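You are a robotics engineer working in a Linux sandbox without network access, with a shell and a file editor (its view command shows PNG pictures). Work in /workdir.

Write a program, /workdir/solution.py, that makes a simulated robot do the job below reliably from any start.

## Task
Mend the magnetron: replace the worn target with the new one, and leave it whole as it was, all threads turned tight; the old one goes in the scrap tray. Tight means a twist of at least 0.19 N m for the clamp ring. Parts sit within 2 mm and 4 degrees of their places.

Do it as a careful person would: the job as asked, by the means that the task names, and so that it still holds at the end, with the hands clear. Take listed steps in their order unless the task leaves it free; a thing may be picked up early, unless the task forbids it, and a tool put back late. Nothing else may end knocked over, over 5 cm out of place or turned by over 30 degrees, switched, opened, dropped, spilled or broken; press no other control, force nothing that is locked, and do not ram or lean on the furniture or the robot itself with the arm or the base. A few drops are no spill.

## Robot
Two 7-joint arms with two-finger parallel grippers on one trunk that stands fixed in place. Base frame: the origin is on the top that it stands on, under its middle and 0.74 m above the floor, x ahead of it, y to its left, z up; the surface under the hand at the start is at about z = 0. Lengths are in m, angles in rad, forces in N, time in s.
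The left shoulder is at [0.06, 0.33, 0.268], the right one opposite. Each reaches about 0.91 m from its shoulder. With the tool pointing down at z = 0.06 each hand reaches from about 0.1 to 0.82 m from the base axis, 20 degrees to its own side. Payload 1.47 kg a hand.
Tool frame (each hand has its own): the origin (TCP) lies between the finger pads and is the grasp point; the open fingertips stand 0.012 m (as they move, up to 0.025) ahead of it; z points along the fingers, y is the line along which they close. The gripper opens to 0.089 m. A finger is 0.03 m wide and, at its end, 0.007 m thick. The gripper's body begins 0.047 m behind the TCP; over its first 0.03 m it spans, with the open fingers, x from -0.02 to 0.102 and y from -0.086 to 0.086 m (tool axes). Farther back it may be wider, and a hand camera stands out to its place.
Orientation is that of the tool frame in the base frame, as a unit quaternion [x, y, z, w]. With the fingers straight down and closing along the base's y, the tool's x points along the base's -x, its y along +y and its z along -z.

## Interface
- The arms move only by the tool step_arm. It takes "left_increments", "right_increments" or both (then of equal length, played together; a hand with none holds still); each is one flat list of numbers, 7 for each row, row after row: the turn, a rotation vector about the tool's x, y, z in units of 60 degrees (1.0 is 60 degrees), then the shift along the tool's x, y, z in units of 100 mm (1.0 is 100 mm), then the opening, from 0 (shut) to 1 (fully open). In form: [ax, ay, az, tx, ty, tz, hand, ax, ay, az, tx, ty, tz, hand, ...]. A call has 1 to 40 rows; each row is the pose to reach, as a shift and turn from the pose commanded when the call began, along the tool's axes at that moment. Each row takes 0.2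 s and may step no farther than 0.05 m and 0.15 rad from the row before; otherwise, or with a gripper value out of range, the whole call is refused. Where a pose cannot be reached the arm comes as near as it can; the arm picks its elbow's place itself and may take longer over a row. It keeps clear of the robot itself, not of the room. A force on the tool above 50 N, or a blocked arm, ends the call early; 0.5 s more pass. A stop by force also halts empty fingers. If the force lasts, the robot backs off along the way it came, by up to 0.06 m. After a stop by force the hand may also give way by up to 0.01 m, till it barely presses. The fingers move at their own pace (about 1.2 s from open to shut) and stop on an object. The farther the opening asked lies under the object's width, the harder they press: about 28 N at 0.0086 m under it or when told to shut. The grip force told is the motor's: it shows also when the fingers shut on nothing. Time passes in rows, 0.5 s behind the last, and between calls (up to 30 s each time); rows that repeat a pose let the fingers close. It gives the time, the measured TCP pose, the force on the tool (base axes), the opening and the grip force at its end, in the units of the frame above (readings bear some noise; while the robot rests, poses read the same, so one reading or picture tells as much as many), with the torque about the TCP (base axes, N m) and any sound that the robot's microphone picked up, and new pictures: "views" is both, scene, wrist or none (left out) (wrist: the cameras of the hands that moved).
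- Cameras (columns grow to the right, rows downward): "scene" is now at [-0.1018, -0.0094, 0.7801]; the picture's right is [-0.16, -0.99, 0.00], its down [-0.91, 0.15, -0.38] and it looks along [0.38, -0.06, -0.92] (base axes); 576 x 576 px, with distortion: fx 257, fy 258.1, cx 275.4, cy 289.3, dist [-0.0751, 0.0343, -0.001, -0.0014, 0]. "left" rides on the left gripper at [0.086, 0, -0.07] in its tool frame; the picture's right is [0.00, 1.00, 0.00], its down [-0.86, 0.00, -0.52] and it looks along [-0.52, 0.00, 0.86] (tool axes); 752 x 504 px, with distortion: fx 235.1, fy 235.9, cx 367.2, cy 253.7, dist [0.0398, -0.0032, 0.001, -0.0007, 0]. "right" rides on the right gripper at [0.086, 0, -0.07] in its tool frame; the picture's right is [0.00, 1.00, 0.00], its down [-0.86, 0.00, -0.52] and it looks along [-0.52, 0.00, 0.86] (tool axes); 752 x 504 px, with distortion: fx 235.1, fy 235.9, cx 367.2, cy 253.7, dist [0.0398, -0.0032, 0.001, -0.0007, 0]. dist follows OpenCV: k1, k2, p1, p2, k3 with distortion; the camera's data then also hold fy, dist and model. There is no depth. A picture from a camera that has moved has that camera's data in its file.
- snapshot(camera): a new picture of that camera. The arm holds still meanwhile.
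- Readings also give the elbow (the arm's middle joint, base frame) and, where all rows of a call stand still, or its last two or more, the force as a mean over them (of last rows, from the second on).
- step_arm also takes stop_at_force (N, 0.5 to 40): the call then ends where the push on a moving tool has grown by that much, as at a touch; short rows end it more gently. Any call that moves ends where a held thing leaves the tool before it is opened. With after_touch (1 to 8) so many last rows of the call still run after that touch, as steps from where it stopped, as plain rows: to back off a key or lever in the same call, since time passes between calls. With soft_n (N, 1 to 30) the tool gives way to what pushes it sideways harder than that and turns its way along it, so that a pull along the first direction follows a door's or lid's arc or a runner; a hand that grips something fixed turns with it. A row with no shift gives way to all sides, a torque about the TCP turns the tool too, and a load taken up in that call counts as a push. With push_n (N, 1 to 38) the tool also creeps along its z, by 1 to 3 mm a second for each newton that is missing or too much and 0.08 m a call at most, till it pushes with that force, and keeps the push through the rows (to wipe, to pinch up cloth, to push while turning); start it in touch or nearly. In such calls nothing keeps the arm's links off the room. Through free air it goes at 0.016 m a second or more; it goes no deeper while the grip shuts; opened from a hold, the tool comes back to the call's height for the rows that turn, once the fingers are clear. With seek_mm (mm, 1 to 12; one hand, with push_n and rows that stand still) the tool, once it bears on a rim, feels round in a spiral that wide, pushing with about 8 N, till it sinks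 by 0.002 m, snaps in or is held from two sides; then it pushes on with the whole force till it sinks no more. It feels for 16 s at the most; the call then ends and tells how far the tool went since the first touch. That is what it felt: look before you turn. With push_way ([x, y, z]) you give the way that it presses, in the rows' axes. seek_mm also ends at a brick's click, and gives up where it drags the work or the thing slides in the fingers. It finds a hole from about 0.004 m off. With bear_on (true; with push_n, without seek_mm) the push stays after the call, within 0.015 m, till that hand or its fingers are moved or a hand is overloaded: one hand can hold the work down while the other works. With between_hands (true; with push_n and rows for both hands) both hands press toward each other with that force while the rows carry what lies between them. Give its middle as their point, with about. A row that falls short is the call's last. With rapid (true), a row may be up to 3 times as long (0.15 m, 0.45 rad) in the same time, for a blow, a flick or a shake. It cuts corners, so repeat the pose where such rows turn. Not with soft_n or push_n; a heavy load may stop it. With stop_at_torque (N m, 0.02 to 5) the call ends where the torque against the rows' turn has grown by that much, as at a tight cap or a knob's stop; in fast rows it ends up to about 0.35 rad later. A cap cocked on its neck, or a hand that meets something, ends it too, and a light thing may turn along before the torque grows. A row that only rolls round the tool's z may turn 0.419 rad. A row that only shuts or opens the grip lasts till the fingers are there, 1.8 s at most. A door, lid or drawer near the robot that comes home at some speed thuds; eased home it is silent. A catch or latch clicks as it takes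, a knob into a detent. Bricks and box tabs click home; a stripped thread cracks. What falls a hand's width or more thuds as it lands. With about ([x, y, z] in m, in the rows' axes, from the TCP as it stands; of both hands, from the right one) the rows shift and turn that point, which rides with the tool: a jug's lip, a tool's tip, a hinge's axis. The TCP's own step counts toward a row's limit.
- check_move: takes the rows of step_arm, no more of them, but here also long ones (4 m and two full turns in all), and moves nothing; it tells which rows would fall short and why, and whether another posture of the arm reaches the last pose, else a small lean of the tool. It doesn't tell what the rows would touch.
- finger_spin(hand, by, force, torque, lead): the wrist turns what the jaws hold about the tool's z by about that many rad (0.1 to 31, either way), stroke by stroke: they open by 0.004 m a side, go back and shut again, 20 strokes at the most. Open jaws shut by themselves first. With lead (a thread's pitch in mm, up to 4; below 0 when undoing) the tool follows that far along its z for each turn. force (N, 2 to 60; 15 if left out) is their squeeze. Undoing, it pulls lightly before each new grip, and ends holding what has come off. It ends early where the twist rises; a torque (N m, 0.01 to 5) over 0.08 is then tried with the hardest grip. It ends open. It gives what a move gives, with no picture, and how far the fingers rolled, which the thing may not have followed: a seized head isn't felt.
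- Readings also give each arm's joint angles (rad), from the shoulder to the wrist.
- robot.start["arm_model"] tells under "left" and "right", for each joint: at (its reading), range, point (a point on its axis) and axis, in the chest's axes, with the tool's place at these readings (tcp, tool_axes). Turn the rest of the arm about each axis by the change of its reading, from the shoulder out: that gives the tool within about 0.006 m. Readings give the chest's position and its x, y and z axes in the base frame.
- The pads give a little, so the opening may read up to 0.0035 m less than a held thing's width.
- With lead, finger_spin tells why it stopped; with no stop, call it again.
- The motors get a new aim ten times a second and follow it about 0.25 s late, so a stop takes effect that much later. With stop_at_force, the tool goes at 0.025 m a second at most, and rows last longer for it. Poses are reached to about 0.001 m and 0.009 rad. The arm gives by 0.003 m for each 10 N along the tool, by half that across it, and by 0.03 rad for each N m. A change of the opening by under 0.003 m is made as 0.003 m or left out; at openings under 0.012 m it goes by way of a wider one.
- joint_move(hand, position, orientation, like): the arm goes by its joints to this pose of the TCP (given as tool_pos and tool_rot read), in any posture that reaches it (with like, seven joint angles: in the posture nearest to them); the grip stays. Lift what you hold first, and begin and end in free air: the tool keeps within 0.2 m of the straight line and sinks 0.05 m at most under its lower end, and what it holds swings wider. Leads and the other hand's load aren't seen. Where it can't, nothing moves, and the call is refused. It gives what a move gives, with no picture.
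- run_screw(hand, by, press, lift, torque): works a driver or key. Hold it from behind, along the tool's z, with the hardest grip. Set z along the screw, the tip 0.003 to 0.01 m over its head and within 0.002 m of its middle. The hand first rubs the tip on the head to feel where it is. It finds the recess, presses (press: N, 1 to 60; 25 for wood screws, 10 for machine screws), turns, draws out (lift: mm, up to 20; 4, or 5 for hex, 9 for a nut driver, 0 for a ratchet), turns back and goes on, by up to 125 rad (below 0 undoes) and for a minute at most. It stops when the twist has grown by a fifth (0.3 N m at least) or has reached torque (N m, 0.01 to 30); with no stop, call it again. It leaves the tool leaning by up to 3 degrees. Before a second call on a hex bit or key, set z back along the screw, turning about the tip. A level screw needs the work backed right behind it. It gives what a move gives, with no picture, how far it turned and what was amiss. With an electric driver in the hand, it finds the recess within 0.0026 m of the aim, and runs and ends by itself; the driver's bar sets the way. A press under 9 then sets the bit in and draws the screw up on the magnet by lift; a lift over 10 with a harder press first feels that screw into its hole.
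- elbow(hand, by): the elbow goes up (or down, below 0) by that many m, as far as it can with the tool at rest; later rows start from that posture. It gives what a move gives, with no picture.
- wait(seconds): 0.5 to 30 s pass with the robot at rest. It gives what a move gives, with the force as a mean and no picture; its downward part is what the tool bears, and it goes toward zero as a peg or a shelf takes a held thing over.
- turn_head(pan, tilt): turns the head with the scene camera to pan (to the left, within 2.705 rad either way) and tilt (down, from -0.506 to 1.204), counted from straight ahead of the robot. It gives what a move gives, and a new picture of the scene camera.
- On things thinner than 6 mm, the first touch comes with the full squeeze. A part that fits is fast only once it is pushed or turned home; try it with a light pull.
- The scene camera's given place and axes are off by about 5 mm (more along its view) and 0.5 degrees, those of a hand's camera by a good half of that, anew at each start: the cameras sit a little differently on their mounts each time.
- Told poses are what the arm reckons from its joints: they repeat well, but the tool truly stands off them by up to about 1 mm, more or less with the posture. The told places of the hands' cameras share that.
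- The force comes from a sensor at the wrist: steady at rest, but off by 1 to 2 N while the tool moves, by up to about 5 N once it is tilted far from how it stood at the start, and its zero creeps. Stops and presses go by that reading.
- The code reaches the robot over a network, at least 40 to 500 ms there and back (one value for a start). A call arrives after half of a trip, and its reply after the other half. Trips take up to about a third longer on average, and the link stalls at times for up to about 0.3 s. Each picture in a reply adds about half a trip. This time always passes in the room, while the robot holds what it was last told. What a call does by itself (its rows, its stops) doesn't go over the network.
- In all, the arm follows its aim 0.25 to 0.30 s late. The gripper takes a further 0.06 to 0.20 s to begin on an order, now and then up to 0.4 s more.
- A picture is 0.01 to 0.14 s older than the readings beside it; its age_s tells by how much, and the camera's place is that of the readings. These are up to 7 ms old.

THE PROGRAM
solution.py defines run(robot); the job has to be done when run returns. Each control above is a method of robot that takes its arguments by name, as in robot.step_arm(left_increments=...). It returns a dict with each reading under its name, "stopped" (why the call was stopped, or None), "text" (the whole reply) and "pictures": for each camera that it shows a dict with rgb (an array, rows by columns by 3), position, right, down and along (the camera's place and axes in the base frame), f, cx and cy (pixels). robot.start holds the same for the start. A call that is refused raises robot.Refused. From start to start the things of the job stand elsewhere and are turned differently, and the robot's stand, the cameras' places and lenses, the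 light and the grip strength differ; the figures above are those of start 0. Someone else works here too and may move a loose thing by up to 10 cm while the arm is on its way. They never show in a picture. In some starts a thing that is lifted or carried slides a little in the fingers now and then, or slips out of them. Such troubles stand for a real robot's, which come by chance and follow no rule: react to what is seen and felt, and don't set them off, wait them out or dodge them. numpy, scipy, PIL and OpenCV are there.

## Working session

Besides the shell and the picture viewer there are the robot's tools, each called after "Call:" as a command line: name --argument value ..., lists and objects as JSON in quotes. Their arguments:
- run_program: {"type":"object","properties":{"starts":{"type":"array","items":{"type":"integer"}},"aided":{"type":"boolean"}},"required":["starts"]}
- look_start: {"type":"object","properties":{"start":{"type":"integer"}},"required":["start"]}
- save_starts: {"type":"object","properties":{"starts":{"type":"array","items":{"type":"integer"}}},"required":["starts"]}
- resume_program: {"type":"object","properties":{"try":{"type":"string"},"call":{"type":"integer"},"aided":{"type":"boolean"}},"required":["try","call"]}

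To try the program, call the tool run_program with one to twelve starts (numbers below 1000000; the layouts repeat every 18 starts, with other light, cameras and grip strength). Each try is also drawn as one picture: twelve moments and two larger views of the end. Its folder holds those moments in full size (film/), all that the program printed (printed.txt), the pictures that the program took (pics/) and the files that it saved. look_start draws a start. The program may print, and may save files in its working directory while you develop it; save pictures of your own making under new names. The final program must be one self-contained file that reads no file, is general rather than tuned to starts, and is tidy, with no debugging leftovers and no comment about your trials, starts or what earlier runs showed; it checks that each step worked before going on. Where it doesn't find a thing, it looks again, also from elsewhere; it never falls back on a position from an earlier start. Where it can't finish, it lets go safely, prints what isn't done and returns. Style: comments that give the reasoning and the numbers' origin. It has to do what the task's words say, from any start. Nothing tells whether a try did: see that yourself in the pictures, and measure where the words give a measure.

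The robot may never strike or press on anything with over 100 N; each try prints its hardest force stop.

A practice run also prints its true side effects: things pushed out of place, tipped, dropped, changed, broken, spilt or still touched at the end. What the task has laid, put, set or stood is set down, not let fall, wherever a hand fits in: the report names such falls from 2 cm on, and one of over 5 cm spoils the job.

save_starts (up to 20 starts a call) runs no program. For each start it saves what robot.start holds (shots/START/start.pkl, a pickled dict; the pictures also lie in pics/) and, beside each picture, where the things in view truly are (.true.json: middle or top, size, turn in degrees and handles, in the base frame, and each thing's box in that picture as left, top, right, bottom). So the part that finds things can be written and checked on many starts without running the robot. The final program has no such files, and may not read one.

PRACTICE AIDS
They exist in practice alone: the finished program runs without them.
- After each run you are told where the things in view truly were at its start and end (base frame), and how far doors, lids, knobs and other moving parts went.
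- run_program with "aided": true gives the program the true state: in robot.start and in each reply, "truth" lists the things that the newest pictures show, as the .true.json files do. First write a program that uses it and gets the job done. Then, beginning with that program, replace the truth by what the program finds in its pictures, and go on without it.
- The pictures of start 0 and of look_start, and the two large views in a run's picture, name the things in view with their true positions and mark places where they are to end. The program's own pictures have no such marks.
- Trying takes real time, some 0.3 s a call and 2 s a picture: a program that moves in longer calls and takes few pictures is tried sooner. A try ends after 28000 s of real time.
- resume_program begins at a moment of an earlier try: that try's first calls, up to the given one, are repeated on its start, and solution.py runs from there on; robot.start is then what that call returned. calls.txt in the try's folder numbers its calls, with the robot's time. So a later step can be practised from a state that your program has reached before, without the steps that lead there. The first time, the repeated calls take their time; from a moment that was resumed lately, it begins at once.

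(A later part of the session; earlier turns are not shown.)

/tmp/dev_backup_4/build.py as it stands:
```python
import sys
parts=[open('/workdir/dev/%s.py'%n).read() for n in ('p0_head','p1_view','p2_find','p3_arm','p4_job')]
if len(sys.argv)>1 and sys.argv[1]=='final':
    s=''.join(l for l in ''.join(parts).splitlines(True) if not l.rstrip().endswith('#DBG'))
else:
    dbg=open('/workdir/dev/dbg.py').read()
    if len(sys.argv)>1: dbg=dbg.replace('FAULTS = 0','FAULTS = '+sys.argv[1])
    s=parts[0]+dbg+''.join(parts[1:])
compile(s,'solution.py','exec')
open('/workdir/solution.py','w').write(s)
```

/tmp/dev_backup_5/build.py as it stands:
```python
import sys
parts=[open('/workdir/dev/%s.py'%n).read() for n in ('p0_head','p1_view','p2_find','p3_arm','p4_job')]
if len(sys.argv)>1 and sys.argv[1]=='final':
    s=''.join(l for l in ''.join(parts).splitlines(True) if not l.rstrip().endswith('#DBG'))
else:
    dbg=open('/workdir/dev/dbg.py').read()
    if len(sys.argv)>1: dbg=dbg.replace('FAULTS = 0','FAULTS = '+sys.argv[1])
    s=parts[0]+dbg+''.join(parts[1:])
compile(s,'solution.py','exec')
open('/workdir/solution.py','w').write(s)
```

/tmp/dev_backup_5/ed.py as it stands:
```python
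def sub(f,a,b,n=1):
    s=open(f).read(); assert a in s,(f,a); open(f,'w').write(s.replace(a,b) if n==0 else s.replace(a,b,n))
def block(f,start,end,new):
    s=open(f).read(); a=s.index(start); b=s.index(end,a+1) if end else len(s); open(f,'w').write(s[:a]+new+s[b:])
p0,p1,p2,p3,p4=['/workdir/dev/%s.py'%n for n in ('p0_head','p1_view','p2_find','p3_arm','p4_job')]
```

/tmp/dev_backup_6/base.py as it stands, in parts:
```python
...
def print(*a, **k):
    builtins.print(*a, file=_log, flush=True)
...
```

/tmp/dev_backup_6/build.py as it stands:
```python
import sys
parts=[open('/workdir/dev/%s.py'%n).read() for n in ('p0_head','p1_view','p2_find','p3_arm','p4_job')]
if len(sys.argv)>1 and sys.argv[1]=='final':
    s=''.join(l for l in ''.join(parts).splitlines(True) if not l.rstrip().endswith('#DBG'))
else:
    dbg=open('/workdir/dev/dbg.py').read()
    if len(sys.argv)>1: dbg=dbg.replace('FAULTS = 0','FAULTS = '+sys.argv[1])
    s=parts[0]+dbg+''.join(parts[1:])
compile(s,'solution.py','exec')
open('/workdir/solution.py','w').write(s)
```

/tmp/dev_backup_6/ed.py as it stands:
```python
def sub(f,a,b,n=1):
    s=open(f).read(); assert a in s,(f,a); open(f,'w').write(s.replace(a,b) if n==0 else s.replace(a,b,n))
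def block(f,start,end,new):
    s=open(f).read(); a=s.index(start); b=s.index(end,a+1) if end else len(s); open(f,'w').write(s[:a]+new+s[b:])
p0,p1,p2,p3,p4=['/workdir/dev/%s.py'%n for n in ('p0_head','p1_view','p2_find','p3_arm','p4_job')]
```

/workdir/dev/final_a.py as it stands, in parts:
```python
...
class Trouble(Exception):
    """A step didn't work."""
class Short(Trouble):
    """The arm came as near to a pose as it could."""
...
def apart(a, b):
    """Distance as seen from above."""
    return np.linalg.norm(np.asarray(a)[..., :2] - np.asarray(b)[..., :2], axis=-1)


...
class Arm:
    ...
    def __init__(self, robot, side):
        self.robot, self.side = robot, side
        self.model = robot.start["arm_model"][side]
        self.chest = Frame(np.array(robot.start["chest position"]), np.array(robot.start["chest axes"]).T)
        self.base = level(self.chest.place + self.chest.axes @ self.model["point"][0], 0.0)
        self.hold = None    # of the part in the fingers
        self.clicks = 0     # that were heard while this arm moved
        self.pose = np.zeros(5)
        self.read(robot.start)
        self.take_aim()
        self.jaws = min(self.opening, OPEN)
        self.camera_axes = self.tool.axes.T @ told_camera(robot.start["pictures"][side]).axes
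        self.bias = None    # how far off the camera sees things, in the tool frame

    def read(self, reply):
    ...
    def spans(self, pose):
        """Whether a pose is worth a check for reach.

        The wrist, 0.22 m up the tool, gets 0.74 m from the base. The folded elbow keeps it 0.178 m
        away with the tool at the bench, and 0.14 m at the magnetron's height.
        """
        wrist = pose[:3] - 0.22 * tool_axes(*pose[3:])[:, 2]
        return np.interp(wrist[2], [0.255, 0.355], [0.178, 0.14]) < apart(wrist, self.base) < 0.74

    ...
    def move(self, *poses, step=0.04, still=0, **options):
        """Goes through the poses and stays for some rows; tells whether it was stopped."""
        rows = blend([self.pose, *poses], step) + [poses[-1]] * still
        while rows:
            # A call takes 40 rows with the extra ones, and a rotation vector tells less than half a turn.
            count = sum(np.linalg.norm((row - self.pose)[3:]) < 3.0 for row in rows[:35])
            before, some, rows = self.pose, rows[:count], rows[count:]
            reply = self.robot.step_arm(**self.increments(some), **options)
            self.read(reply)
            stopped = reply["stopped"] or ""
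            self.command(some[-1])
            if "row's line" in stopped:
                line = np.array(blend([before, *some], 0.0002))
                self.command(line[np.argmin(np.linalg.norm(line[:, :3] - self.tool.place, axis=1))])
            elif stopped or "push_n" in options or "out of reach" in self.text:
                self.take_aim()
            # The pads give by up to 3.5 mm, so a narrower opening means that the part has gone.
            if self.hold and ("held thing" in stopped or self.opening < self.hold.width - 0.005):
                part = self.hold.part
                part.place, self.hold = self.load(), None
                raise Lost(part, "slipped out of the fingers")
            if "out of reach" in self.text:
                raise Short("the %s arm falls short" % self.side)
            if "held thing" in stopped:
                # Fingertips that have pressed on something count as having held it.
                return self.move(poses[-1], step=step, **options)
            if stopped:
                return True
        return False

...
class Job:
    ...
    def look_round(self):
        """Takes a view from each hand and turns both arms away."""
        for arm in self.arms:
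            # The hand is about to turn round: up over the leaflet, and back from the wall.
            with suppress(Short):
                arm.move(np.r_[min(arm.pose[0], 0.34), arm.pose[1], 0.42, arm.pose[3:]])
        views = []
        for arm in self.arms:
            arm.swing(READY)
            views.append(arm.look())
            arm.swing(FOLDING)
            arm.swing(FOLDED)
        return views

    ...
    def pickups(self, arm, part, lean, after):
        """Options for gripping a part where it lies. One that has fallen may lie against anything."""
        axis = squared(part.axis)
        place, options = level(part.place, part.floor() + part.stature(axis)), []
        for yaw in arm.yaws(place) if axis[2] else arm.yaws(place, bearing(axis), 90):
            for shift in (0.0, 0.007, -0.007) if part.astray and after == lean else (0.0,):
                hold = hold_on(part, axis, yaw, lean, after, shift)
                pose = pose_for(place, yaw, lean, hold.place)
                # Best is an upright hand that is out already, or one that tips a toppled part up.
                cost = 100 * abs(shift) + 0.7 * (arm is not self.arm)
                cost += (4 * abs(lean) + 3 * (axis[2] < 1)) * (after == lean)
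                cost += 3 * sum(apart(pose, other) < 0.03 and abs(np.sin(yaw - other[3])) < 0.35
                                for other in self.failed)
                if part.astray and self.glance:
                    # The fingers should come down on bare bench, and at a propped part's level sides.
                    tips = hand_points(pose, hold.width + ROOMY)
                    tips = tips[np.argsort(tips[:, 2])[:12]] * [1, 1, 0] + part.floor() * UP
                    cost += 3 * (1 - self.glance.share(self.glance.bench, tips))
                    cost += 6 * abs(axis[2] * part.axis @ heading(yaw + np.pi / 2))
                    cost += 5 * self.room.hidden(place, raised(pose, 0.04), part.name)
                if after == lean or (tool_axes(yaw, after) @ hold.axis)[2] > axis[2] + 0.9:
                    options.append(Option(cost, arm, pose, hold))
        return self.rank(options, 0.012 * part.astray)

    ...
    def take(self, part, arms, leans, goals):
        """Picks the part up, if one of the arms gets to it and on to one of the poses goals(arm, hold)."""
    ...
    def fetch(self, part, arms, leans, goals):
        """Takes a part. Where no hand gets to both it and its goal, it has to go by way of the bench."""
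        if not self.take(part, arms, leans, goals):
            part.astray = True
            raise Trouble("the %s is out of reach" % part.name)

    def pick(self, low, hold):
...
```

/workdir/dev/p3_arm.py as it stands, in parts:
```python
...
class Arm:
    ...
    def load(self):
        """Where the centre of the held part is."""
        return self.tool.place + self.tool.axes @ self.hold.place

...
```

Call:
run_program --starts '[1002,1004]' --aided true

```text
start 1002: the program ran to its end; ended at 859 s after 429 calls; force stops 0; side effects: none; picture: runs/033_start1002/film.png
truly, at the start (base frame, m): new target middle [0.273, -0.355, 0.023], turned -93.0 degrees; clamp ring middle [0.15, -0.2, 0.121], turned -90.0 degrees; ground shield middle [0.15, -0.2, 0.11], turned -90.0 degrees; worn target middle [0.15, -0.2, 0.123], turned -90.0 degrees; scrap top [0.19, 0.04, 0.004], turned -90.0 degrees; leaflet middle [0.467, -0.257, 0.133], turned -100.0 degrees; target rest middle [0.27, -0.355, 0.009], turned -93.0 degrees; vacuum fitting middle [0.552, 0.244, 0.02], turned -93.0 degrees; scrap tray middle [0.19, 0.04, 0.011], turned -90.0 degrees
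truly, at the end (base frame, m): new target middle [0.15, -0.2, 0.123], turned -3.0 degrees; clamp ring middle [0.15, -0.2, 0.121], turned -138.0 degrees; ground shield middle [0.15, -0.2, 0.11], turned -91.0 degrees; worn target middle [0.198, 0.04, 0.009], turned -45.0 degrees; scrap top [0.19, 0.04, 0.004], turned -90.0 degrees; swab tub middle [0.548, 0.338, 0.069], turned -93.0 degrees
Trouble: the new target is out of reach.
Trouble: the left arm falls short.
The clamp ring takes a twist of 0.32 N m.
The shield is home, within 0.2 mm of its old height.

start 1004: the program ran to its end; ended at 678 s after 345 calls; force stops 0; side effects: none; picture: runs/033_start1004/film.png
truly, at the start (base frame, m): new target middle [0.158, -0.039, 0.023], turned -62.0 degrees; clamp ring middle [0.15, 0.2, 0.121], turned -90.0 degrees; ground shield middle [0.15, 0.2, 0.11], turned -90.0 degrees; worn target middle [0.15, 0.2, 0.123], turned -90.0 degrees; leaflet middle [0.466, 0.252, 0.133], turned -100.0 degrees; vacuum fitting middle [0.552, 0.644, 0.02], turned -93.0 degrees; swab tub middle [0.548, 0.738, 0.069], turned -93.0 degrees; scrap tray middle [0.19, 0.44, 0.011], turned -90.0 degrees; target rest middle [0.155, -0.041, 0.009], turned -62.0 degrees
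truly, at the end (base frame, m): new target middle [0.15, 0.2, 0.123], turned -138.0 degrees; clamp ring middle [0.15, 0.2, 0.121], turned -113.0 degrees; ground shield middle [0.15, 0.2, 0.11], turned -91.0 degrees; worn target middle [0.197, 0.46, 0.009], turned -30.0 degrees; scrap top [0.19, 0.44, 0.004], turned -90.0 degrees
The clamp ring takes a twist of 0.32 N m.
The shield is home, within 0.1 mm of its old height.
```

```bash
cd /workdir; f=runs/033_start1002/log.txt; grep -n -E "TROUBLE|==|plan" $f | head -60; n=$(grep -n "falls short" $f | head -1 | cut -d: -f1); sed -n "$((n-45)),$((n+12))p" $f | cut -c1-420
```

```text
1:== [('shield', 'mh'), ('clamp ring', 'mh'), ('worn target', 'm'), ('new target', '')]
65:== [('shield', 'mh'), ('clamp ring', 'mh'), ('worn target', 'm'), ('new target', '')]
81:== [('shield', ''), ('clamp ring', 'mh'), ('worn target', 'm'), ('new target', '')]
158:== [('shield', ''), ('clamp ring', ''), ('worn target', 'm'), ('new target', '')]
165:   plan left cost 1.5 [ 149.9 -200.2  145.3] [-45.   0.   0.] width 0.0374 True
187:== [('shield', ''), ('clamp ring', ''), ('worn target', 'h'), ('new target', '')]
196:   plan left cost 0.0 [ 279.7 -358.9   46. ] [-45.   0.   0.] width 0.0374 False
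201:   plan left cost 0.0 [ 279.7 -358.9   46. ] [-15.   0.   0.] width 0.0374 False
206:   plan left cost 0.1 [ 279.7 -358.9   46. ] [-75.   0.   0.] width 0.0374 False
211:   plan left cost 0.1 [ 279.7 -358.9   46. ] [15.  0.  0.] width 0.0374 False
216:   plan left cost 0.1 [ 279.7 -358.9   46. ] [-105.    0.    0.] width 0.0374 False
217:!! TROUBLE Trouble('the new target is out of reach') 
223:== [('shield', ''), ('clamp ring', ''), ('worn target', 'h'), ('new target', 'a')]
229:   plan left cost 3.2 [ 279.7 -358.9   46. ] [45.  0.  0.] width 0.0374 False
232:   plan left cost 3.2 [ 279.7 -358.9   46. ] [-135.    0.    0.] width 0.0374 True
236:!! TROUBLE Short('the left arm falls short') 
242:== [('shield', ''), ('clamp ring', ''), ('worn target', 'h'), ('new target', 'a')]
248:   plan left cost 6.0 [ 279.7 -358.9   46. ] [-45.   0.   0.] width 0.0374 False
253:   plan left cost 6.0 [ 279.7 -358.9   46. ] [-15.   0.   0.] width 0.0374 False
258:   plan left cost 6.1 [ 279.7 -358.9   46. ] [-75.   0.   0.] width 0.0374 False
263:   plan left cost 6.1 [ 279.7 -358.9   46. ] [15.  0.  0.] width 0.0374 False
268:   plan left cost 6.1 [ 279.7 -358.9   46. ] [-105.    0.    0.] width 0.0374 False
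279:   plan right cost 6.7 [ 279.7 -358.9   46. ] [-15.   0.   0.] width 0.0374 True
299:== [('shield', ''), ('clamp ring', ''), ('worn target', 'h'), ('new target', '')]
310:   plan left cost 0.7 [362.2 102.2  28.5] [-15.   0.   0.] width 0.0374 True
349:== [('shield', ''), ('clamp ring', ''), ('worn target', 'h'), ('new target', 'mh')]
356:   plan left cost 0.0 [339.9 -20.8  26. ] [-45.   0.   0.] width 0.0478 True
452:== [('shield', ''), ('clamp ring', 'mh'), ('worn target', 'h'), ('new target', 'mh')]
459:   plan left cost 0.0 [ 320.5 -180.1   41.4] [-45.   0.   0.] width 0.058 True
      #167 t=371.3 l [152.5  38.1 438.1] e [0. 0. 0.] yaw -73 tilt [ 0. -0.] F [0.5 0.6 0.5] Tz 0.0 op 0.0556 0.1 {'swing': [1.218, -0.499, 0.03, 1.901, 0.014, 1.742, -0.019]} J [ 1.22 -0.5   0.03  1.9   0.01  1.74 -0.02] E [ 26. 418. 550.]
      #168 t=372.6 l [153.1  38.4 437.9] e [ 0.6  0.3 -0.2] yaw -73 tilt [ 0. -0.] F [0.4 0.4 0.4] Tz 0.0 op 0.0556 0.1  J [ 1.22 -0.5   0.03  1.9   0.01  1.74 -0.02] E [ 26. 418. 550.]
      check 5 [ 0.28  -0.359  0.036 -0.785  0.   ] left hand would fall short: row 2 (row 2: the arm is stretched; short by 0.005 m and 0.0 rad; another posture of the arm reaches the last pose)
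      check 5 [ 0.28  -0.359  0.036 -0.785  0.   ] left hand would fall short: row 2 (row 2: the arm is stretched; short by 0.005 m and 0.0 rad; another posture of the arm reaches the last pose)
      check 5 [ 0.28  -0.359  0.036 -0.785  0.   ] left hand would fall short: row 2 (row 2: the arm is stretched; short by 0.006 m and 0.0 rad; another posture of the arm reaches the last pose)
   plan left cost 0.0 [ 279.7 -358.9   46. ] [-45.   0.   0.] width 0.0374 False
      #172 t=375.0 l [153.1  38.4 437.9] e [ 0.6  0.3 -0.2] yaw -73 tilt [ 0. -0.] F [ 0.5  0.4 -0.1] Tz -0.01 op 0.0556 0.0  J [ 1.22 -0.5   0.03  1.9   0.01  1.74 -0.02] E [ 26. 418. 550.]
      check 5 [ 0.28  -0.359  0.036 -0.262  0.   ] left hand would fall short: row 2 (row 2: the arm is stretched; short by 0.004 m and 0.0 rad; another posture of the arm reaches the last pose)
      check 5 [ 0.28  -0.359  0.036 -0.262  0.   ] left hand would fall short: row 2 (row 2: the arm is stretched; short by 0.005 m and 0.0 rad; another posture of the arm reaches the last pose)
      check 5 [ 0.28  -0.359  0.036 -0.262  0.   ] left hand would fall short: row 2 (row 2: the arm is stretched; short by 0.006 m and 0.017 rad; another posture of the arm reaches the last pose)
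   plan left cost 0.0 [ 279.7 -358.9   46. ] [-15.   0.   0.] width 0.0374 False
      #176 t=377.3 l [153.1  38.4 437.9] e [ 0.6  0.3 -0.2] yaw -73 tilt [ 0. -0.] F [ 0.5  0.6 -0.1] Tz 0.0 op 0.0556 0.0  J [ 1.22 -0.5   0.03  1.9   0.01  1.74 -0.02] E [ 26. 418. 550.]
      check 5 [ 0.28  -0.359  0.036 -1.309  0.   ] left hand would fall short: row 2 (row 2: the arm is stretched; short by 0.005 m and 0.0 rad; another posture of the arm reaches the last pose)
      check 5 [ 0.28  -0.359  0.036 -1.309  0.   ] left hand would fall short: row 2 (row 2: the arm is stretched; short by 0.005 m and 0.0 rad; another posture of the arm reaches the last pose)
      check 5 [ 0.28  -0.359  0.036 -1.309  0.   ] left hand would fall short: row 2 (row 2: the arm is stretched; short by 0.006 m and 0.0 rad; another posture of the arm reaches the last pose)
   plan left cost 0.1 [ 279.7 -358.9   46. ] [-75.   0.   0.] width 0.0374 False
      #180 t=379.6 l [153.1  38.4 437.9] e [ 0.6  0.3 -0.2] yaw -73 tilt [ 0. -0.] F [0.1 0.9 0. ] Tz 0.0 op 0.0556 0.0  J [ 1.22 -0.5   0.03  1.9   0.01  1.74 -0.02] E [ 26. 418. 550.]
      check 5 [ 0.28  -0.359  0.036  0.262  0.   ] left hand would fall short: row 2 (row 2: the arm is stretched; short by 0.005 m and 0.017 rad; another posture of the arm reaches the last pose)
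      check 5 [ 0.28  -0.359  0.036  0.262  0.   ] left hand would fall short: row 2 (row 2: the arm is stretched; short by 0.005 m and 0.017 rad; another posture of the arm reaches the last pose)
      check 5 [ 0.28  -0.359  0.036  0.262  0.   ] left hand would fall short: row 2 (row 2: the arm is stretched; short by 0.006 m and 0.017 rad; another posture of the arm reaches the last pose)
   plan left cost 0.1 [ 279.7 -358.9   46. ] [15.  0.  0.] width 0.0374 False
      #184 t=381.9 l [153.1  38.4 437.9] e [ 0.6  0.3 -0.2] yaw -73 tilt [ 0. -0.] F [ 0.3  0.6 -0.1] Tz 0.0 op 0.0556 0.1  J [ 1.22 -0.5   0.03  1.9   0.01  1.74 -0.02] E [ 26. 418. 550.]
      check 5 [ 0.28  -0.359  0.036 -1.833  0.   ] left hand would fall short: row 2 (row 2: the arm is stretched; short by 0.005 m and 0.0 rad; another posture of the arm reaches the last pose)
      check 5 [ 0.28  -0.359  0.036 -1.833  0.   ] left hand would fall short: row 2 (row 2: the arm is stretched; short by 0.005 m and 0.0 rad; another posture of the arm reaches the last pose)
      check 5 [ 0.28  -0.359  0.036 -1.833  0.   ] left hand would fall short: row 2 (row 2: the arm is stretched; short by 0.006 m and 0.0 rad; another posture of the arm reaches the last pose)
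   plan left cost 0.1 [ 279.7 -358.9   46. ] [-105.    0.    0.] width 0.0374 False
!! TROUBLE Trouble('the new target is out of reach') 
      #188 t=384.6 l [152.   38.4 437.7] e [-0.5  0.3 -0.4] yaw -73 tilt [ 0. -0.] F [0.4 0.7 0.1] Tz -0.01 op 0.0676 0.0  J [ 1.22 -0.5   0.03  1.9   0.02  1.74 -0.02] E [ 26. 418. 550.]
      #189 t=385.7 l [152.   38.4 437.7] e [-0.5  0.3 -0.4] yaw -73 tilt [ 0. -0.] F [0.5 0.6 0.2] Tz -0.01 op 0.0676 0.1  J [ 1.22 -0.5   0.03  1.9   0.02  1.74 -0.02] E [ 26. 418. 550.]
      check 2 [0.36 0.33 0.42 0.   0.  ] every row is in reach
      #191 t=389.7 l [360.3 329.4 419.7] e [ 0.1 -0.7 -0.3] yaw -0 tilt [0.1 0.2] F [0.3 0.5 0. ] Tz -0.01 op 0.0676 0.0  J [ 0.72 -0.63 -0.43  1.97 -0.26  1.75  0.31] E [-26. 435. 533.]
      #192 t=391.6 l [367.  328.8 438.4] e [0. 0. 0.] yaw 0 tilt [0.2 0. ] F [0.1 0.3 0.1] Tz -0.01 op 0.0676 0.1 {'swing': [0.021, -0.499, -0.01, 1.901, -0.005, 1.737, 0.009]} J [ 0.02 -0.5  -0.01  1.9  -0.    1.74  0.01] E [-34. 332. 550.]
== [('shield', ''), ('clamp ring', ''), ('worn target', 'h'), ('new target', 'a')]
      #193 t=395.2 l [153.8  38.4 438.3] e [0. 0. 0.] yaw -72 tilt [ 0. -0.] F [0.4 0.7 0.1] Tz -0.02 op 0.0676 0.1 {'swing': [1.216, -0.499, 0.028, 1.897, 0.012, 1.742, -0.017]} J [ 1.22 -0.5   0.03  1.9   0.01  1.74 -0.02] E [ 26. 418. 550.]
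      #194 t=396.5 l [153.7  38.4 438.2] e [-0.1  0.  -0.1] yaw -72 tilt [ 0. -0.] F [0.4 0.7 0.1] Tz -0.01 op 0.0556 0.1  J [ 1.22 -0.5   0.03  1.9   0.01  1.74 -0.02] E [ 26. 418. 550.]
      check 5 [ 0.28  -0.359  0.036  0.785  0.   ] left hand would fall short: row 2 (row 2: the arm is stretched; short by 0.005 m and 0.017 rad; another posture of the arm reaches the last pose)
      check 5 [ 0.28  -0.359  0.036  0.785  0.   ] left hand would fall short: row 2 (row 2: the arm is stretched; short by 0.005 m and 0.017 rad; another posture of the arm reaches the last pose)
      check 5 [ 0.28  -0.359  0.036  0.785  0.   ] left hand would fall short: row 2 (row 2: the arm is stretched; short by 0.005 m and 0.017 rad; another posture of the arm reaches the last pose)
   plan left cost 3.2 [ 279.7 -358.9   46. ] [45.  0.  0.] width 0.0374 False
      #198 t=398.9 l [153.7  38.4 438.2] e [-0.1  0.  -0.1] yaw -72 tilt [ 0. -0.] F [0.2 0.6 0.2] Tz -0.01 op 0.0556 0.0  J [ 1.22 -0.5   0.03  1.9   0.01  1.74 -0.02] E [ 26. 418. 550.]
      check 5 [ 0.28  -0.359  0.036 -2.356  0.   ] every row is in reach
   plan left cost 3.2 [ 279.7 -358.9   46. ] [-135.    0.    0.] width 0.0374 True
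      check 9 [ 0.36   0.1    0.018 -0.524  0.   ] every row is in reach
      #201 t=403.9 l [ 279.7 -356.2  105.2] e [-0.   2.7 -0.8] yaw -135 tilt [ 0.2 -0.2] F [ 0.1  0.6 -0.3] Tz -0.01 op 0.0556 0.1  J [ 1.21  1.28  0.27  0.38 -0.26  1.49 -1.05] E [151.  49. 303.]
      #202 t=405.0 l [ 279.5 -356.8  106.2] e [-0.2  2.1  0.2] yaw -135 tilt [ 0.2 -0.3] F [0.3 0.7 0.3] Tz -0.01 op 0.0556 0.0 {'views': 'wrist'} J [ 1.21  1.28  0.27  0.38 -0.26  1.49 -1.04] E [151.  49. 303.] left hand out of reach, approached as far as the arm can: row 1 (row 1: the arm is stretched; short by 0.004 m and 0.0 rad)
!! TROUBLE Short('the left arm falls short') 
      #203 t=406.6 l [ 279.3 -355.7  105.9] e [-0.2  1.1 -0.3] yaw -135 tilt [-0.2 -0.2] F [0.4 0.4 0.1] Tz -0.01 op 0.0676 0.1  J [ 1.21  1.25  0.24  0.44 -0.22  1.47 -1.05] E [153.  51. 312.]
      #204 t=407.7 l [ 279.  -355.8  106.5] e [ -0.5   1.  -69.7] yaw -135 tilt [-0.3 -0.2] F [0.2 0.6 0. ] Tz -0.01 op 0.0676 0.0  J [ 1.22  1.26  0.22  0.4  -0.2   1.48 -1.06] E [152.  50. 308.] left hand out of reach, approached as far as the arm can: row 1 (row 1: the arm is stretched; short by 0.011 m and 0.0 rad)
      check 2 [0.36 0.33 0.42 0.   0.  ] every row is in reach
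      #206 t=414.0 l [360.  329.1 421.8] e [-0.2 -1.   1.8] yaw -0 tilt [ 0.3 -0. ] F [0.2 0.5 0.1] Tz -0.01 op 0.0676 0.1  J [ 0.37 -0.56 -0.23  1.98 -0.12  1.71  0.15] E [-42. 382. 543.]
      #207 t=416.4 l [366.8 330.2 438.3] e [0. 0. 0.] yaw -0 tilt [ 0.3 -0. ] F [0.3 0.5 0. ] Tz -0.02 op 0.0676 0.1 {'swing': [0.002, -0.503, -0.002, 1.902, 0.0, 1.735, -0.002]} J [ 0.   -0.5  -0.    1.9   0.    1.74 -0.  ] E [-35. 330. 550.]
== [('shield', ''), ('clamp ring', ''), ('worn target', 'h'), ('new target', 'a')]
      #208 t=419.3 l [152.8  38.2 437.8] e [0. 0. 0.] yaw -72 tilt [-0.1  0.1] F [0.2 0.7 0.2] Tz 0.0 op 0.0676 0.0 {'swing': [1.222, -0.499, 0.026, 1.899, 0.014, 1.742, -0.016]} J [ 1.22 -0.5   0.03  1.9   0.01  1.74 -0.02] E [ 27. 418. 550.]
      #209 t=421.1 l [153.2  38.3 437.7] e [ 0.4  0.1 -0.1] yaw -72 tilt [-0.3  0. ] F [0.3 0.8 0.2] Tz 0.0 op 0.0556 0.0  J [ 1.22 -0.5   0.02  1.9   0.02  1.74 -0.02] E [ 26. 418. 550.]
      check 5 [ 0.28  -0.359  0.036 -0.785  0.   ] left hand would fall short: row 3 (row 3: the arm is stretched; short by 0.04 m and 0.0 rad; another posture of the arm reaches the last pose)
      check 5 [ 0.28  -0.359  0.036 -0.785  0.   ] left hand would fall short: row 2 (row 2: the arm is stretched; short by 0.005 m and 0.0 rad; another posture of the arm reaches the last pose)
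      check 5 [ 0.28  -0.359  0.036 -0.785  0.   ] left hand would fall short: row 2 (row 2: the arm is stretched; short by 0.005 m and 0.0 rad; another posture of the arm reaches the last pose)
   plan left cost 6.0 [ 279.7 -358.9   46. ] [-45.   0.   0.] width 0.0374 False
```

```bash
cd /workdir; python3 - <<'E'
import pickle,glob,numpy as np
np.set_printoptions(precision=4,suppress=True)
f=sorted(glob.glob('shots/*/start.pkl'))[0]
s=pickle.load(open(f,'rb'))
m=s['arm_model']['left']
for k in m: print(k,np.array(m[k]))
P=np.array(m['point']);T=np.array(m['tcp']);A=np.array(m['tool_axes'])
for i,p in enumerate(P): print(i,A@(p-T), np.linalg.norm(p-P[i-1]) if i else '')
E
grep -h "stretched" runs/0[23]*/log.txt | grep -v check | cut -c1-260 | head -40
```

```text
at [ 0.6873 -0.2388  0.1468  1.778   0.0367  1.5977 -2.3152]
range [[-3.0543  3.0543]
 [-2.0246  2.0595]
 [-3.0543  3.0543]
 [-0.0524  3.1591]
 [-3.0543  3.0543]
 [-1.6581  3.1067]
 [-3.0543  3.0543]]
point [[0.06   0.33   0.    ]
 [0.06   0.33   0.    ]
 [0.0064 0.374  0.2847]
 [0.0406 0.336  0.297 ]
 [0.2679 0.083  0.3844]
 [0.2679 0.083  0.3844]
 [0.3191 0.0266 0.2876]]
axis [[ 0.      0.     -1.    ]
 [ 0.6344  0.773   0.    ]
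 [ 0.1829 -0.1501 -0.9716]
 [ 0.7374  0.6745  0.0346]
 [-0.6739  0.7383 -0.0291]
 [ 0.7386  0.6741 -0.002 ]
 [ 0.      0.003   1.    ]]
slides [False False False False False False False]
tcp [0.3191 0.0261 0.1378]
tool_axes [[-1.      0.0046 -0.0001]
 [ 0.0046  1.     -0.003 ]
 [ 0.     -0.003  -1.    ]]
0 [0.2605 0.3031 0.1369] 
1 [0.2605 0.3031 0.1369] 0.0
2 [ 0.3143  0.346  -0.1479] 0.29302397512831607
3 [ 0.2799  0.3081 -0.1601] 0.05258260168534833
4 [ 0.0514  0.0559 -0.2468] 0.35115957910898576
5 [ 0.0514  0.0559 -0.2468] 0.0
6 [-0.      0.0001 -0.1498] 0.12317727063058345
      #644 t=1338.1 r [209.8 206.1 197.4] e [ -90.2   -1.8 -162.6] yaw -150 tilt [-35.6 -20.5] F [-0.8  0.1 -0.8] Tz 0.02 op 0.0679 0.1  right hand out of reach, approached as far as the arm can: row 3 (row 3: the arm is stretched; short by 0.041 m and 0.0 rad
      #1120 t=2211.4 r [210.3 206.9 188. ] e [ -89.7   -1.4 -172. ] yaw -150 tilt [-35.5 -20.4] F [-0.9 -0.1 -1. ] Tz 0.02 op 0.0679 0.0  right hand out of reach, approached as far as the arm can: row 2 (row 2: the arm is stretched; short by 0.011 m and 0.0 ra
      #202 t=405.0 l [ 279.5 -356.8  106.2] e [-0.2  2.1  0.2] yaw -135 tilt [ 0.2 -0.3] F [0.3 0.7 0.3] Tz -0.01 op 0.0556 0.0 {'views': 'wrist'} J [ 1.21  1.28  0.27  0.38 -0.26  1.49 -1.04] E [151.  49. 303.] left hand out of reach, approached as far as the
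      #204 t=407.7 l [ 279.  -355.8  106.5] e [ -0.5   1.  -69.7] yaw -135 tilt [-0.3 -0.2] F [0.2 0.6 0. ] Tz -0.01 op 0.0676 0.0  J [ 1.22  1.26  0.22  0.4  -0.2   1.48 -1.06] E [152.  50. 308.] left hand out of reach, approached as far as the arm can: row 1
```

```bash
cd /workdir; grep -h "out of reach, appro" runs/02[5-9]*/log.txt runs/03*/log.txt | sed -e 's/ e \[.*yaw/ yaw/' -e 's/F \[.*J \[/J [/' | cut -c1-290 | head -60; grep -c "TROUBLE Short" runs/02[5-9]*/log.txt runs/03*/log.txt | grep -v ":0"
```

```text
      #144 t=298.2 r [153.1 203.7 189.4] yaw 29 tilt [17.3 10. ] F [-0.4  0.   0.8] Tz -0.01 op 0.066 0.1  right hand out of reach, approached as far as the arm can: row 5 (row 5: the arm would meet the other arm; short by 0.001 m and 0.07 rad)
      #274 t=568.6 l [ 224.3 -357.4  102.4] yaw -15 tilt [-0.1  0.1] J [ 1.35  1.05 -0.03  0.79  0.03  1.3   1.06] E [123.  57. 367.] left hand out of reach, approached as far as the arm can: row 1 (row 1: the arm would meet the other arm; short by 0.021 m and 0.0 rad)
      #276 t=571.0 l [ 224.5 -357.8  104.9] yaw -15 tilt [-0.1  0.1] J [ 1.35  1.06 -0.03  0.78  0.03  1.31  1.06] E [124.  56. 366.] left hand out of reach, approached as far as the arm can: row 1 (row 1: the arm would meet the other arm; short by 0.009 m and 0.0 rad)
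      #202 t=405.0 l [ 279.5 -356.8  106.2] yaw -135 tilt [ 0.2 -0.3] J [ 1.21  1.28  0.27  0.38 -0.26  1.49 -1.04] E [151.  49. 303.] left hand out of reach, approached as far as the arm can: row 1 (row 1: the arm is stretched; short by 0.004 m and 0.0 rad)
      #204 t=407.7 l [ 279.  -355.8  106.5] yaw -135 tilt [-0.3 -0.2] J [ 1.22  1.26  0.22  0.4  -0.2   1.48 -1.06] E [152.  50. 308.] left hand out of reach, approached as far as the arm can: row 1 (row 1: the arm is stretched; short by 0.011 m and 0.0 rad)
runs/025_start35/log.txt:1
runs/030_start56/log.txt:1
runs/033_start1002/log.txt:1
```

```bash
cd /workdir; python3 - <<'E'
exec(open('dev/ed.py').read())
sub(p3,'''        The wrist, 0.22 m up the tool, gets 0.74 m from the base. The folded elbow keeps it 0.178 m
        away with the tool at the bench, and 0.14 m at the magnetron's height.
''','''        The wrist, 0.22 m up the tool, gets 0.72 m from the base; 10 mm of that are kept for
        corrections. The folded elbow keeps it 0.178 m away with the tool at the bench, and 0.14 m
        at the magnetron's height.
''')
sub(p3,'apart(wrist, self.base) < 0.74','apart(wrist, self.base) < 0.71')
sub(p3,'''        self.clicks = 0     # that were heard while this arm moved
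''','''        self.clicks = 0     # that were heard while this arm moved
        self.limits = []    # places at which it fell short
''')
sub(p3,'''                raise Short("the %s arm falls short" % self.side)
''','''                self.limits.append(self.tool.place)
                raise Short("the %s arm falls short" % self.side)
''')
sub(p4,'''                cost += 3 * sum(apart(pose, other) < 0.03 and abs(np.sin(yaw - other[3])) < 0.35
                                for other in self.failed)
''','''                cost += 3 * sum(apart(pose, other) < 0.03 and abs(np.sin(yaw - other[3])) < 0.35
                                for other in self.failed)
                cost += 2 * sum(apart(pose, limit) < 0.03 for limit in arm.limits)
''')
sub(p4,'''        if not self.take(part, arms, leans, goals):
            part.astray = True
            raise Trouble("the %s is out of reach" % part.name)
''','''        with suppress(Short):
            if self.take(part, arms, leans, goals):
                return
        part.astray = True
        raise Trouble("the %s is out of reach" % part.name)
''')
E
python3 dev/build.py final && python3 dev/lint.py; diff solution.py dev/final_a.py; python3 dev/build.py
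```

```text
undefined []
unused []
self? []
long []
508d507
<         self.limits = []    # places at which it fell short
560,562c559,560
<         The wrist, 0.22 m up the tool, gets 0.72 m from the base; 10 mm of that are kept for
<         corrections. The folded elbow keeps it 0.178 m away with the tool at the bench, and 0.14 m
<         at the magnetron's height.
---
>         The wrist, 0.22 m up the tool, gets 0.74 m from the base. The folded elbow keeps it 0.178 m
>         away with the tool at the bench, and 0.14 m at the magnetron's height.
565c563
<         return np.interp(wrist[2], [0.255, 0.355], [0.178, 0.14]) < apart(wrist, self.base) < 0.71
---
>         return np.interp(wrist[2], [0.255, 0.355], [0.178, 0.14]) < apart(wrist, self.base) < 0.74
599d596
<                 self.limits.append(self.tool.place)
1123d1119
<                 cost += 2 * sum(apart(pose, limit) < 0.03 for limit in arm.limits)
1170,1174c1166,1168
<         with suppress(Short):
<             if self.take(part, arms, leans, goals):
<                 return
<         part.astray = True
<         raise Trouble("the %s is out of reach" % part.name)
---
>         if not self.take(part, arms, leans, goals):
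>             part.astray = True
>             raise Trouble("the %s is out of reach" % part.name)
```

Call:
run_program --starts '[2000,2006,2008,2010,2018,2028,2001,2003,2011,2012,2014,2016]' --aided true

```text
start 2000: the simulator could not run this start; take another

start 2006: the program ran to its end; ended at 837 s after 418 calls; force stops 0; side effects: none; picture: runs/034_start2006/film.png
truly, at the start (base frame, m): new target middle [0.236, -0.433, 0.023], turned -70.0 degrees; clamp ring middle [0.15, -0.2, 0.121], turned -90.0 degrees; ground shield middle [0.15, -0.2, 0.11], turned -90.0 degrees; worn target middle [0.15, -0.2, 0.123], turned -90.0 degrees; scrap top [0.19, 0.04, 0.004], turned -90.0 degrees; leaflet middle [0.467, -0.304, 0.133], turned -98.0 degrees; target rest middle [0.234, -0.434, 0.009], turned -70.0 degrees; scrap tray middle [0.19, 0.04, 0.011], turned -90.0 degrees
truly, at the end (base frame, m): new target middle [0.15, -0.2, 0.123], turned 110.0 degrees; clamp ring middle [0.15, -0.2, 0.121], turned -122.0 degrees; ground shield middle [0.15, -0.2, 0.11], turned -120.0 degrees; worn target middle [0.19, 0.039, 0.009], turned -45.0 degrees; scrap top [0.19, 0.04, 0.004], turned -90.0 degrees; swab tub middle [0.548, 0.338, 0.069], turned -93.0 degrees
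Trouble: the new target is out of reach.
The clamp ring takes a twist of 0.32 N m.
Trouble: the shield is not where it was.
The shield is home, within 0.0 mm of its old height.

start 2008: the program ran to its end; ended at 846 s after 462 calls; force stops 0; side effects: none; picture: runs/034_start2008/film.png
truly, at the start (base frame, m): new target middle [0.097, -0.216, 0.023], turned -122.0 degrees; clamp ring middle [0.15, 0.0, 0.121], turned -90.0 degrees; ground shield middle [0.15, 0.0, 0.11], turned -90.0 degrees; worn target middle [0.15, 0.0, 0.123], turned -90.0 degrees; scrap top [0.19, 0.24, 0.004], turned -90.0 degrees; leaflet middle [0.492, -0.119, 0.133], turned -91.0 degrees; scrap tray middle [0.19, 0.24, 0.011], turned -90.0 degrees; vacuum fitting middle [0.552, 0.444, 0.02], turned -93.0 degrees; target rest middle [0.094, -0.214, 0.009], turned -122.0 degrees; swab tub middle [0.548, 0.538, 0.069], turned -93.0 degrees
truly, at the end (base frame, m): new target middle [0.15, 0.0, 0.123], turned -72.0 degrees; clamp ring middle [0.15, 0.0, 0.121], turned -141.0 degrees; ground shield middle [0.15, 0.0, 0.11], turned -90.0 degrees; worn target middle [0.19, 0.24, 0.009], turned -135.0 degrees; scrap top [0.19, 0.24, 0.004], turned -90.0 degrees
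Trouble: the new target is out of reach.
Trouble: the new target has been moved.
The clamp ring takes a twist of 0.32 N m.
The shield is home, within 0.2 mm of its old height.

start 2010: the program ran to its end; ended at 836 s after 361 calls; force stops 0; side effects: none; picture: runs/034_start2010/film.png
truly, at the start (base frame, m): new target middle [0.273, -0.355, 0.023], turned -93.0 degrees; clamp ring middle [0.15, -0.2, 0.121], turned -90.0 degrees; ground shield middle [0.15, -0.2, 0.11], turned -90.0 degrees; worn target middle [0.15, -0.2, 0.123], turned -90.0 degrees; scrap top [0.19, 0.04, 0.004], turned -90.0 degrees; leaflet middle [0.467, -0.257, 0.133], turned -100.0 degrees; scrap tray middle [0.19, 0.04, 0.011], turned -90.0 degrees; target rest middle [0.27, -0.355, 0.009], turned -93.0 degrees; vacuum fitting middle [0.552, 0.244, 0.02], turned -93.0 degrees
truly, at the end (base frame, m): new target middle [0.15, -0.2, 0.123], turned -17.0 degrees; clamp ring middle [0.15, -0.2, 0.121], turned -137.0 degrees; ground shield middle [0.15, -0.2, 0.11], turned -92.0 degrees; worn target middle [0.189, 0.048, 0.009], turned -45.0 degrees; scrap top [0.19, 0.04, 0.004], turned -90.0 degrees; swab tub middle [0.548, 0.338, 0.069], turned -93.0 degrees
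Trouble: the new target is out of reach.
The clamp ring takes a twist of 0.32 N m.
The shield is home, within 0.0 mm of its old height.

start 2018: the program ran to its end; ended at 820 s after 405 calls; force stops 0; side effects: none; picture: runs/034_start2018/film.png
truly, at the start (base frame, m): new target middle [0.219, -0.363, 0.023], turned -56.0 degrees; clamp ring middle [0.15, -0.2, 0.121], turned -90.0 degrees; ground shield middle [0.15, -0.2, 0.11], turned -90.0 degrees; worn target middle [0.15, -0.2, 0.123], turned -90.0 degrees; scrap top [0.19, 0.04, 0.004], turned -90.0 degrees; leaflet middle [0.476, -0.313, 0.133], turned -98.0 degrees; target rest middle [0.216, -0.365, 0.009], turned -56.0 degrees; scrap tray middle [0.19, 0.04, 0.011], turned -90.0 degrees
truly, at the end (base frame, m): new target middle [0.15, -0.2, 0.123], turned -86.0 degrees; clamp ring middle [0.15, -0.2, 0.121], turned -135.0 degrees; ground shield middle [0.15, -0.2, 0.11], turned -92.0 degrees; worn target middle [0.198, 0.043, 0.009], turned -45.0 degrees; scrap top [0.19, 0.04, 0.004], turned -90.0 degrees; swab tub middle [0.548, 0.338, 0.069], turned -93.0 degrees
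Trouble: the new target is out of reach.
The clamp ring takes a twist of 0.31 N m.
The shield is home, within 0.3 mm of its old height.

start 2028: the program ran to its end; ended at 855 s after 368 calls; force stops 0; side effects: none; picture: runs/034_start2028/film.png
truly, at the start (base frame, m): new target middle [0.273, -0.355, 0.023], turned -93.0 degrees; clamp ring middle [0.15, -0.2, 0.121], turned -90.0 degrees; ground shield middle [0.15, -0.2, 0.11], turned -90.0 degrees; worn target middle [0.15, -0.2, 0.123], turned -90.0 degrees; scrap top [0.19, 0.04, 0.004], turned -90.0 degrees; leaflet middle [0.467, -0.257, 0.133], turned -100.0 degrees; target rest middle [0.27, -0.355, 0.009], turned -93.0 degrees; scrap tray middle [0.19, 0.04, 0.011], turned -90.0 degrees
truly, at the end (base frame, m): new target middle [0.15, -0.2, 0.123], turned -123.0 degrees; clamp ring middle [0.15, -0.2, 0.121], turned -141.0 degrees; ground shield middle [0.15, -0.2, 0.11], turned -92.0 degrees; worn target middle [0.19, 0.043, 0.009], turned -45.0 degrees; scrap top [0.19, 0.04, 0.004], turned -90.0 degrees; swab tub middle [0.548, 0.338, 0.069], turned -93.0 degrees
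Trouble: the new target is out of reach.
The clamp ring takes a twist of 0.32 N m.
The shield is home, within 0.1 mm of its old height.

start 2001: the program ran to its end; ended at 728 s after 340 calls; force stops 0; side effects: none; picture: runs/034_start2001/film.png
truly, at the start (base frame, m): new target middle [0.21, 0.013, 0.023], turned -79.0 degrees; clamp ring middle [0.15, 0.2, 0.121], turned -90.0 degrees; ground shield middle [0.15, 0.2, 0.11], turned -90.0 degrees; worn target middle [0.15, 0.2, 0.123], turned -90.0 degrees; scrap top [0.19, 0.44, 0.004], turned -90.0 degrees; leaflet middle [0.443, 0.252, 0.133], turned -97.0 degrees; scrap tray middle [0.19, 0.44, 0.011], turned -90.0 degrees; swab tub middle [0.548, 0.738, 0.069], turned -93.0 degrees; vacuum fitting middle [0.552, 0.644, 0.02], turned -93.0 degrees; target rest middle [0.207, 0.012, 0.009], turned -79.0 degrees
truly, at the end (base frame, m): new target middle [0.15, 0.2, 0.123], turned -153.0 degrees; clamp ring middle [0.15, 0.2, 0.121], turned -135.0 degrees; ground shield middle [0.15, 0.2, 0.11], turned -90.0 degrees; worn target middle [0.202, 0.46, 0.009], turned -32.0 degrees; scrap top [0.19, 0.44, 0.004], turned -90.0 degrees
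The clamp ring takes a twist of 0.32 N m.
The shield is home, within 0.0 mm of its old height.

start 2003: the program ran to its end; ended at 705 s after 347 calls; force stops 0; side effects: none; picture: runs/034_start2003/film.png
truly, at the start (base frame, m): new target middle [0.212, -0.032, 0.023], turned -84.0 degrees; ground shield middle [0.15, 0.2, 0.11], turned -90.0 degrees; worn target middle [0.15, 0.2, 0.123], turned -90.0 degrees; scrap top [0.19, 0.44, 0.004], turned -90.0 degrees; leaflet middle [0.439, 0.277, 0.133], turned -76.0 degrees; target rest middle [0.209, -0.032, 0.009], turned -84.0 degrees
truly, at the end (base frame, m): new target middle [0.15, 0.2, 0.123], turned -159.0 degrees; clamp ring middle [0.15, 0.2, 0.121], turned -118.0 degrees; ground shield middle [0.15, 0.2, 0.11], turned -87.0 degrees; worn target middle [0.202, 0.465, 0.009], turned -30.0 degrees; scrap top [0.19, 0.442, 0.004], turned -90.0 degrees
The clamp ring takes a twist of 0.32 N m.
The shield is home, within 0.0 mm of its old height.

start 2011: the simulator could not run this start; take another

start 2012: the program ran to its end; ended at 770 s after 347 calls; force stops 0; side effects: none; picture: runs/034_start2012/film.png
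truly, at the start (base frame, m): new target middle [0.158, -0.039, 0.023], turned -62.0 degrees; clamp ring middle [0.15, 0.2, 0.121], turned -90.0 degrees; ground shield middle [0.15, 0.2, 0.11], turned -90.0 degrees; worn target middle [0.15, 0.2, 0.123], turned -90.0 degrees; scrap top [0.19, 0.44, 0.004], turned -90.0 degrees; leaflet middle [0.466, 0.253, 0.133], turned -100.0 degrees; vacuum fitting middle [0.552, 0.644, 0.02], turned -93.0 degrees; swab tub middle [0.548, 0.738, 0.069], turned -93.0 degrees; scrap tray middle [0.19, 0.44, 0.011], turned -90.0 degrees
truly, at the end (base frame, m): new target middle [0.15, 0.2, 0.123], turned -136.0 degrees; clamp ring middle [0.15, 0.2, 0.121], turned -124.0 degrees; ground shield middle [0.15, 0.2, 0.11], turned -90.0 degrees; worn target middle [0.199, 0.46, 0.009], turned -30.0 degrees; scrap top [0.19, 0.44, 0.004], turned -90.0 degrees
The clamp ring takes a twist of 0.29 N m.
The shield is home, within 0.0 mm of its old height.

start 2014: the program ran to its end; ended at 688 s after 327 calls; force stops 0; side effects: none; picture: runs/034_start2014/film.png
truly, at the start (base frame, m): new target middle [0.242, -0.345, 0.023], turned -112.0 degrees; clamp ring middle [0.15, -0.1, 0.121], turned -90.0 degrees; ground shield middle [0.15, -0.1, 0.11], turned -90.0 degrees; worn target middle [0.15, -0.1, 0.123], turned -90.0 degrees; scrap top [0.19, 0.14, 0.004], turned -90.0 degrees; leaflet middle [0.487, -0.231, 0.133], turned -94.0 degrees; target rest middle [0.239, -0.344, 0.009], turned -112.0 degrees
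truly, at the end (base frame, m): new target middle [0.15, -0.1, 0.123], turned -37.0 degrees; clamp ring middle [0.15, -0.1, 0.121], turned -119.0 degrees; ground shield middle [0.15, -0.1, 0.11], turned -94.0 degrees; worn target middle [0.19, 0.139, 0.009], turned -45.0 degrees; scrap top [0.19, 0.14, 0.004], turned -90.0 degrees; swab tub middle [0.548, 0.438, 0.069], turned -93.0 degrees
The clamp ring takes a twist of 0.31 N m.
The shield is home, within 0.0 mm of its old height.

start 2016: the simulator could not run this start; take another
```

```bash
cd /workdir; python3 dev/build.py final && python3 dev/lint.py; cp solution.py dev/final_b.py; grep -c DBG solution.py; ls runs | grep -E "^03[4-9]"; grep -c "TROUBLE Short" runs/034*/log.txt; ls runs/034_start2006/pics | head -60
```

```text
undefined []
unused []
self? []
long []
0
034_start2000
034_start2001
034_start2003
034_start2006
034_start2008
034_start2010
034_start2011
034_start2012
034_start2014
034_start2016
034_start2018
034_start2028
runs/034_start2000/log.txt:0
runs/034_start2001/log.txt:0
runs/034_start2003/log.txt:0
runs/034_start2006/log.txt:0
runs/034_start2008/log.txt:0
runs/034_start2010/log.txt:0
runs/034_start2011/log.txt:0
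runs/034_start2012/log.txt:0
runs/034_start2014/log.txt:0
runs/034_start2016/log.txt:0
runs/034_start2018/log.txt:0
runs/034_start2028/log.txt:0
000_left.json
000_left.png
000_right.json
000_right.png
000_scene.json
000_scene.png
005_left.json
005_left.png
010_right.json
010_right.png
014_scene.json
014_scene.png
036_left.json
036_left.png
039_left.json
039_left.png
066_left.json
066_left.png
083_left.json
083_left.png
095_left.json
095_left.png
170_left.json
170_left.png
187_left.json
187_left.png
197_left.json
197_left.png
198_left.json
198_left.png
218_right.json
218_right.png
220_right.json
220_right.png
232_right.json
232_right.png
246_left.json
246_left.png
249_left.json
249_left.png
257_left.json
257_left.png
265_left.json
265_left.png
273_left.json
273_left.png
283_left.json
283_left.png
285_left.json
285_left.png
294_left.json
294_left.png
300_left.json
300_left.png
360_left.json
360_left.png
369_left.json
369_left.png
381_scene.json
381_scene.png
```

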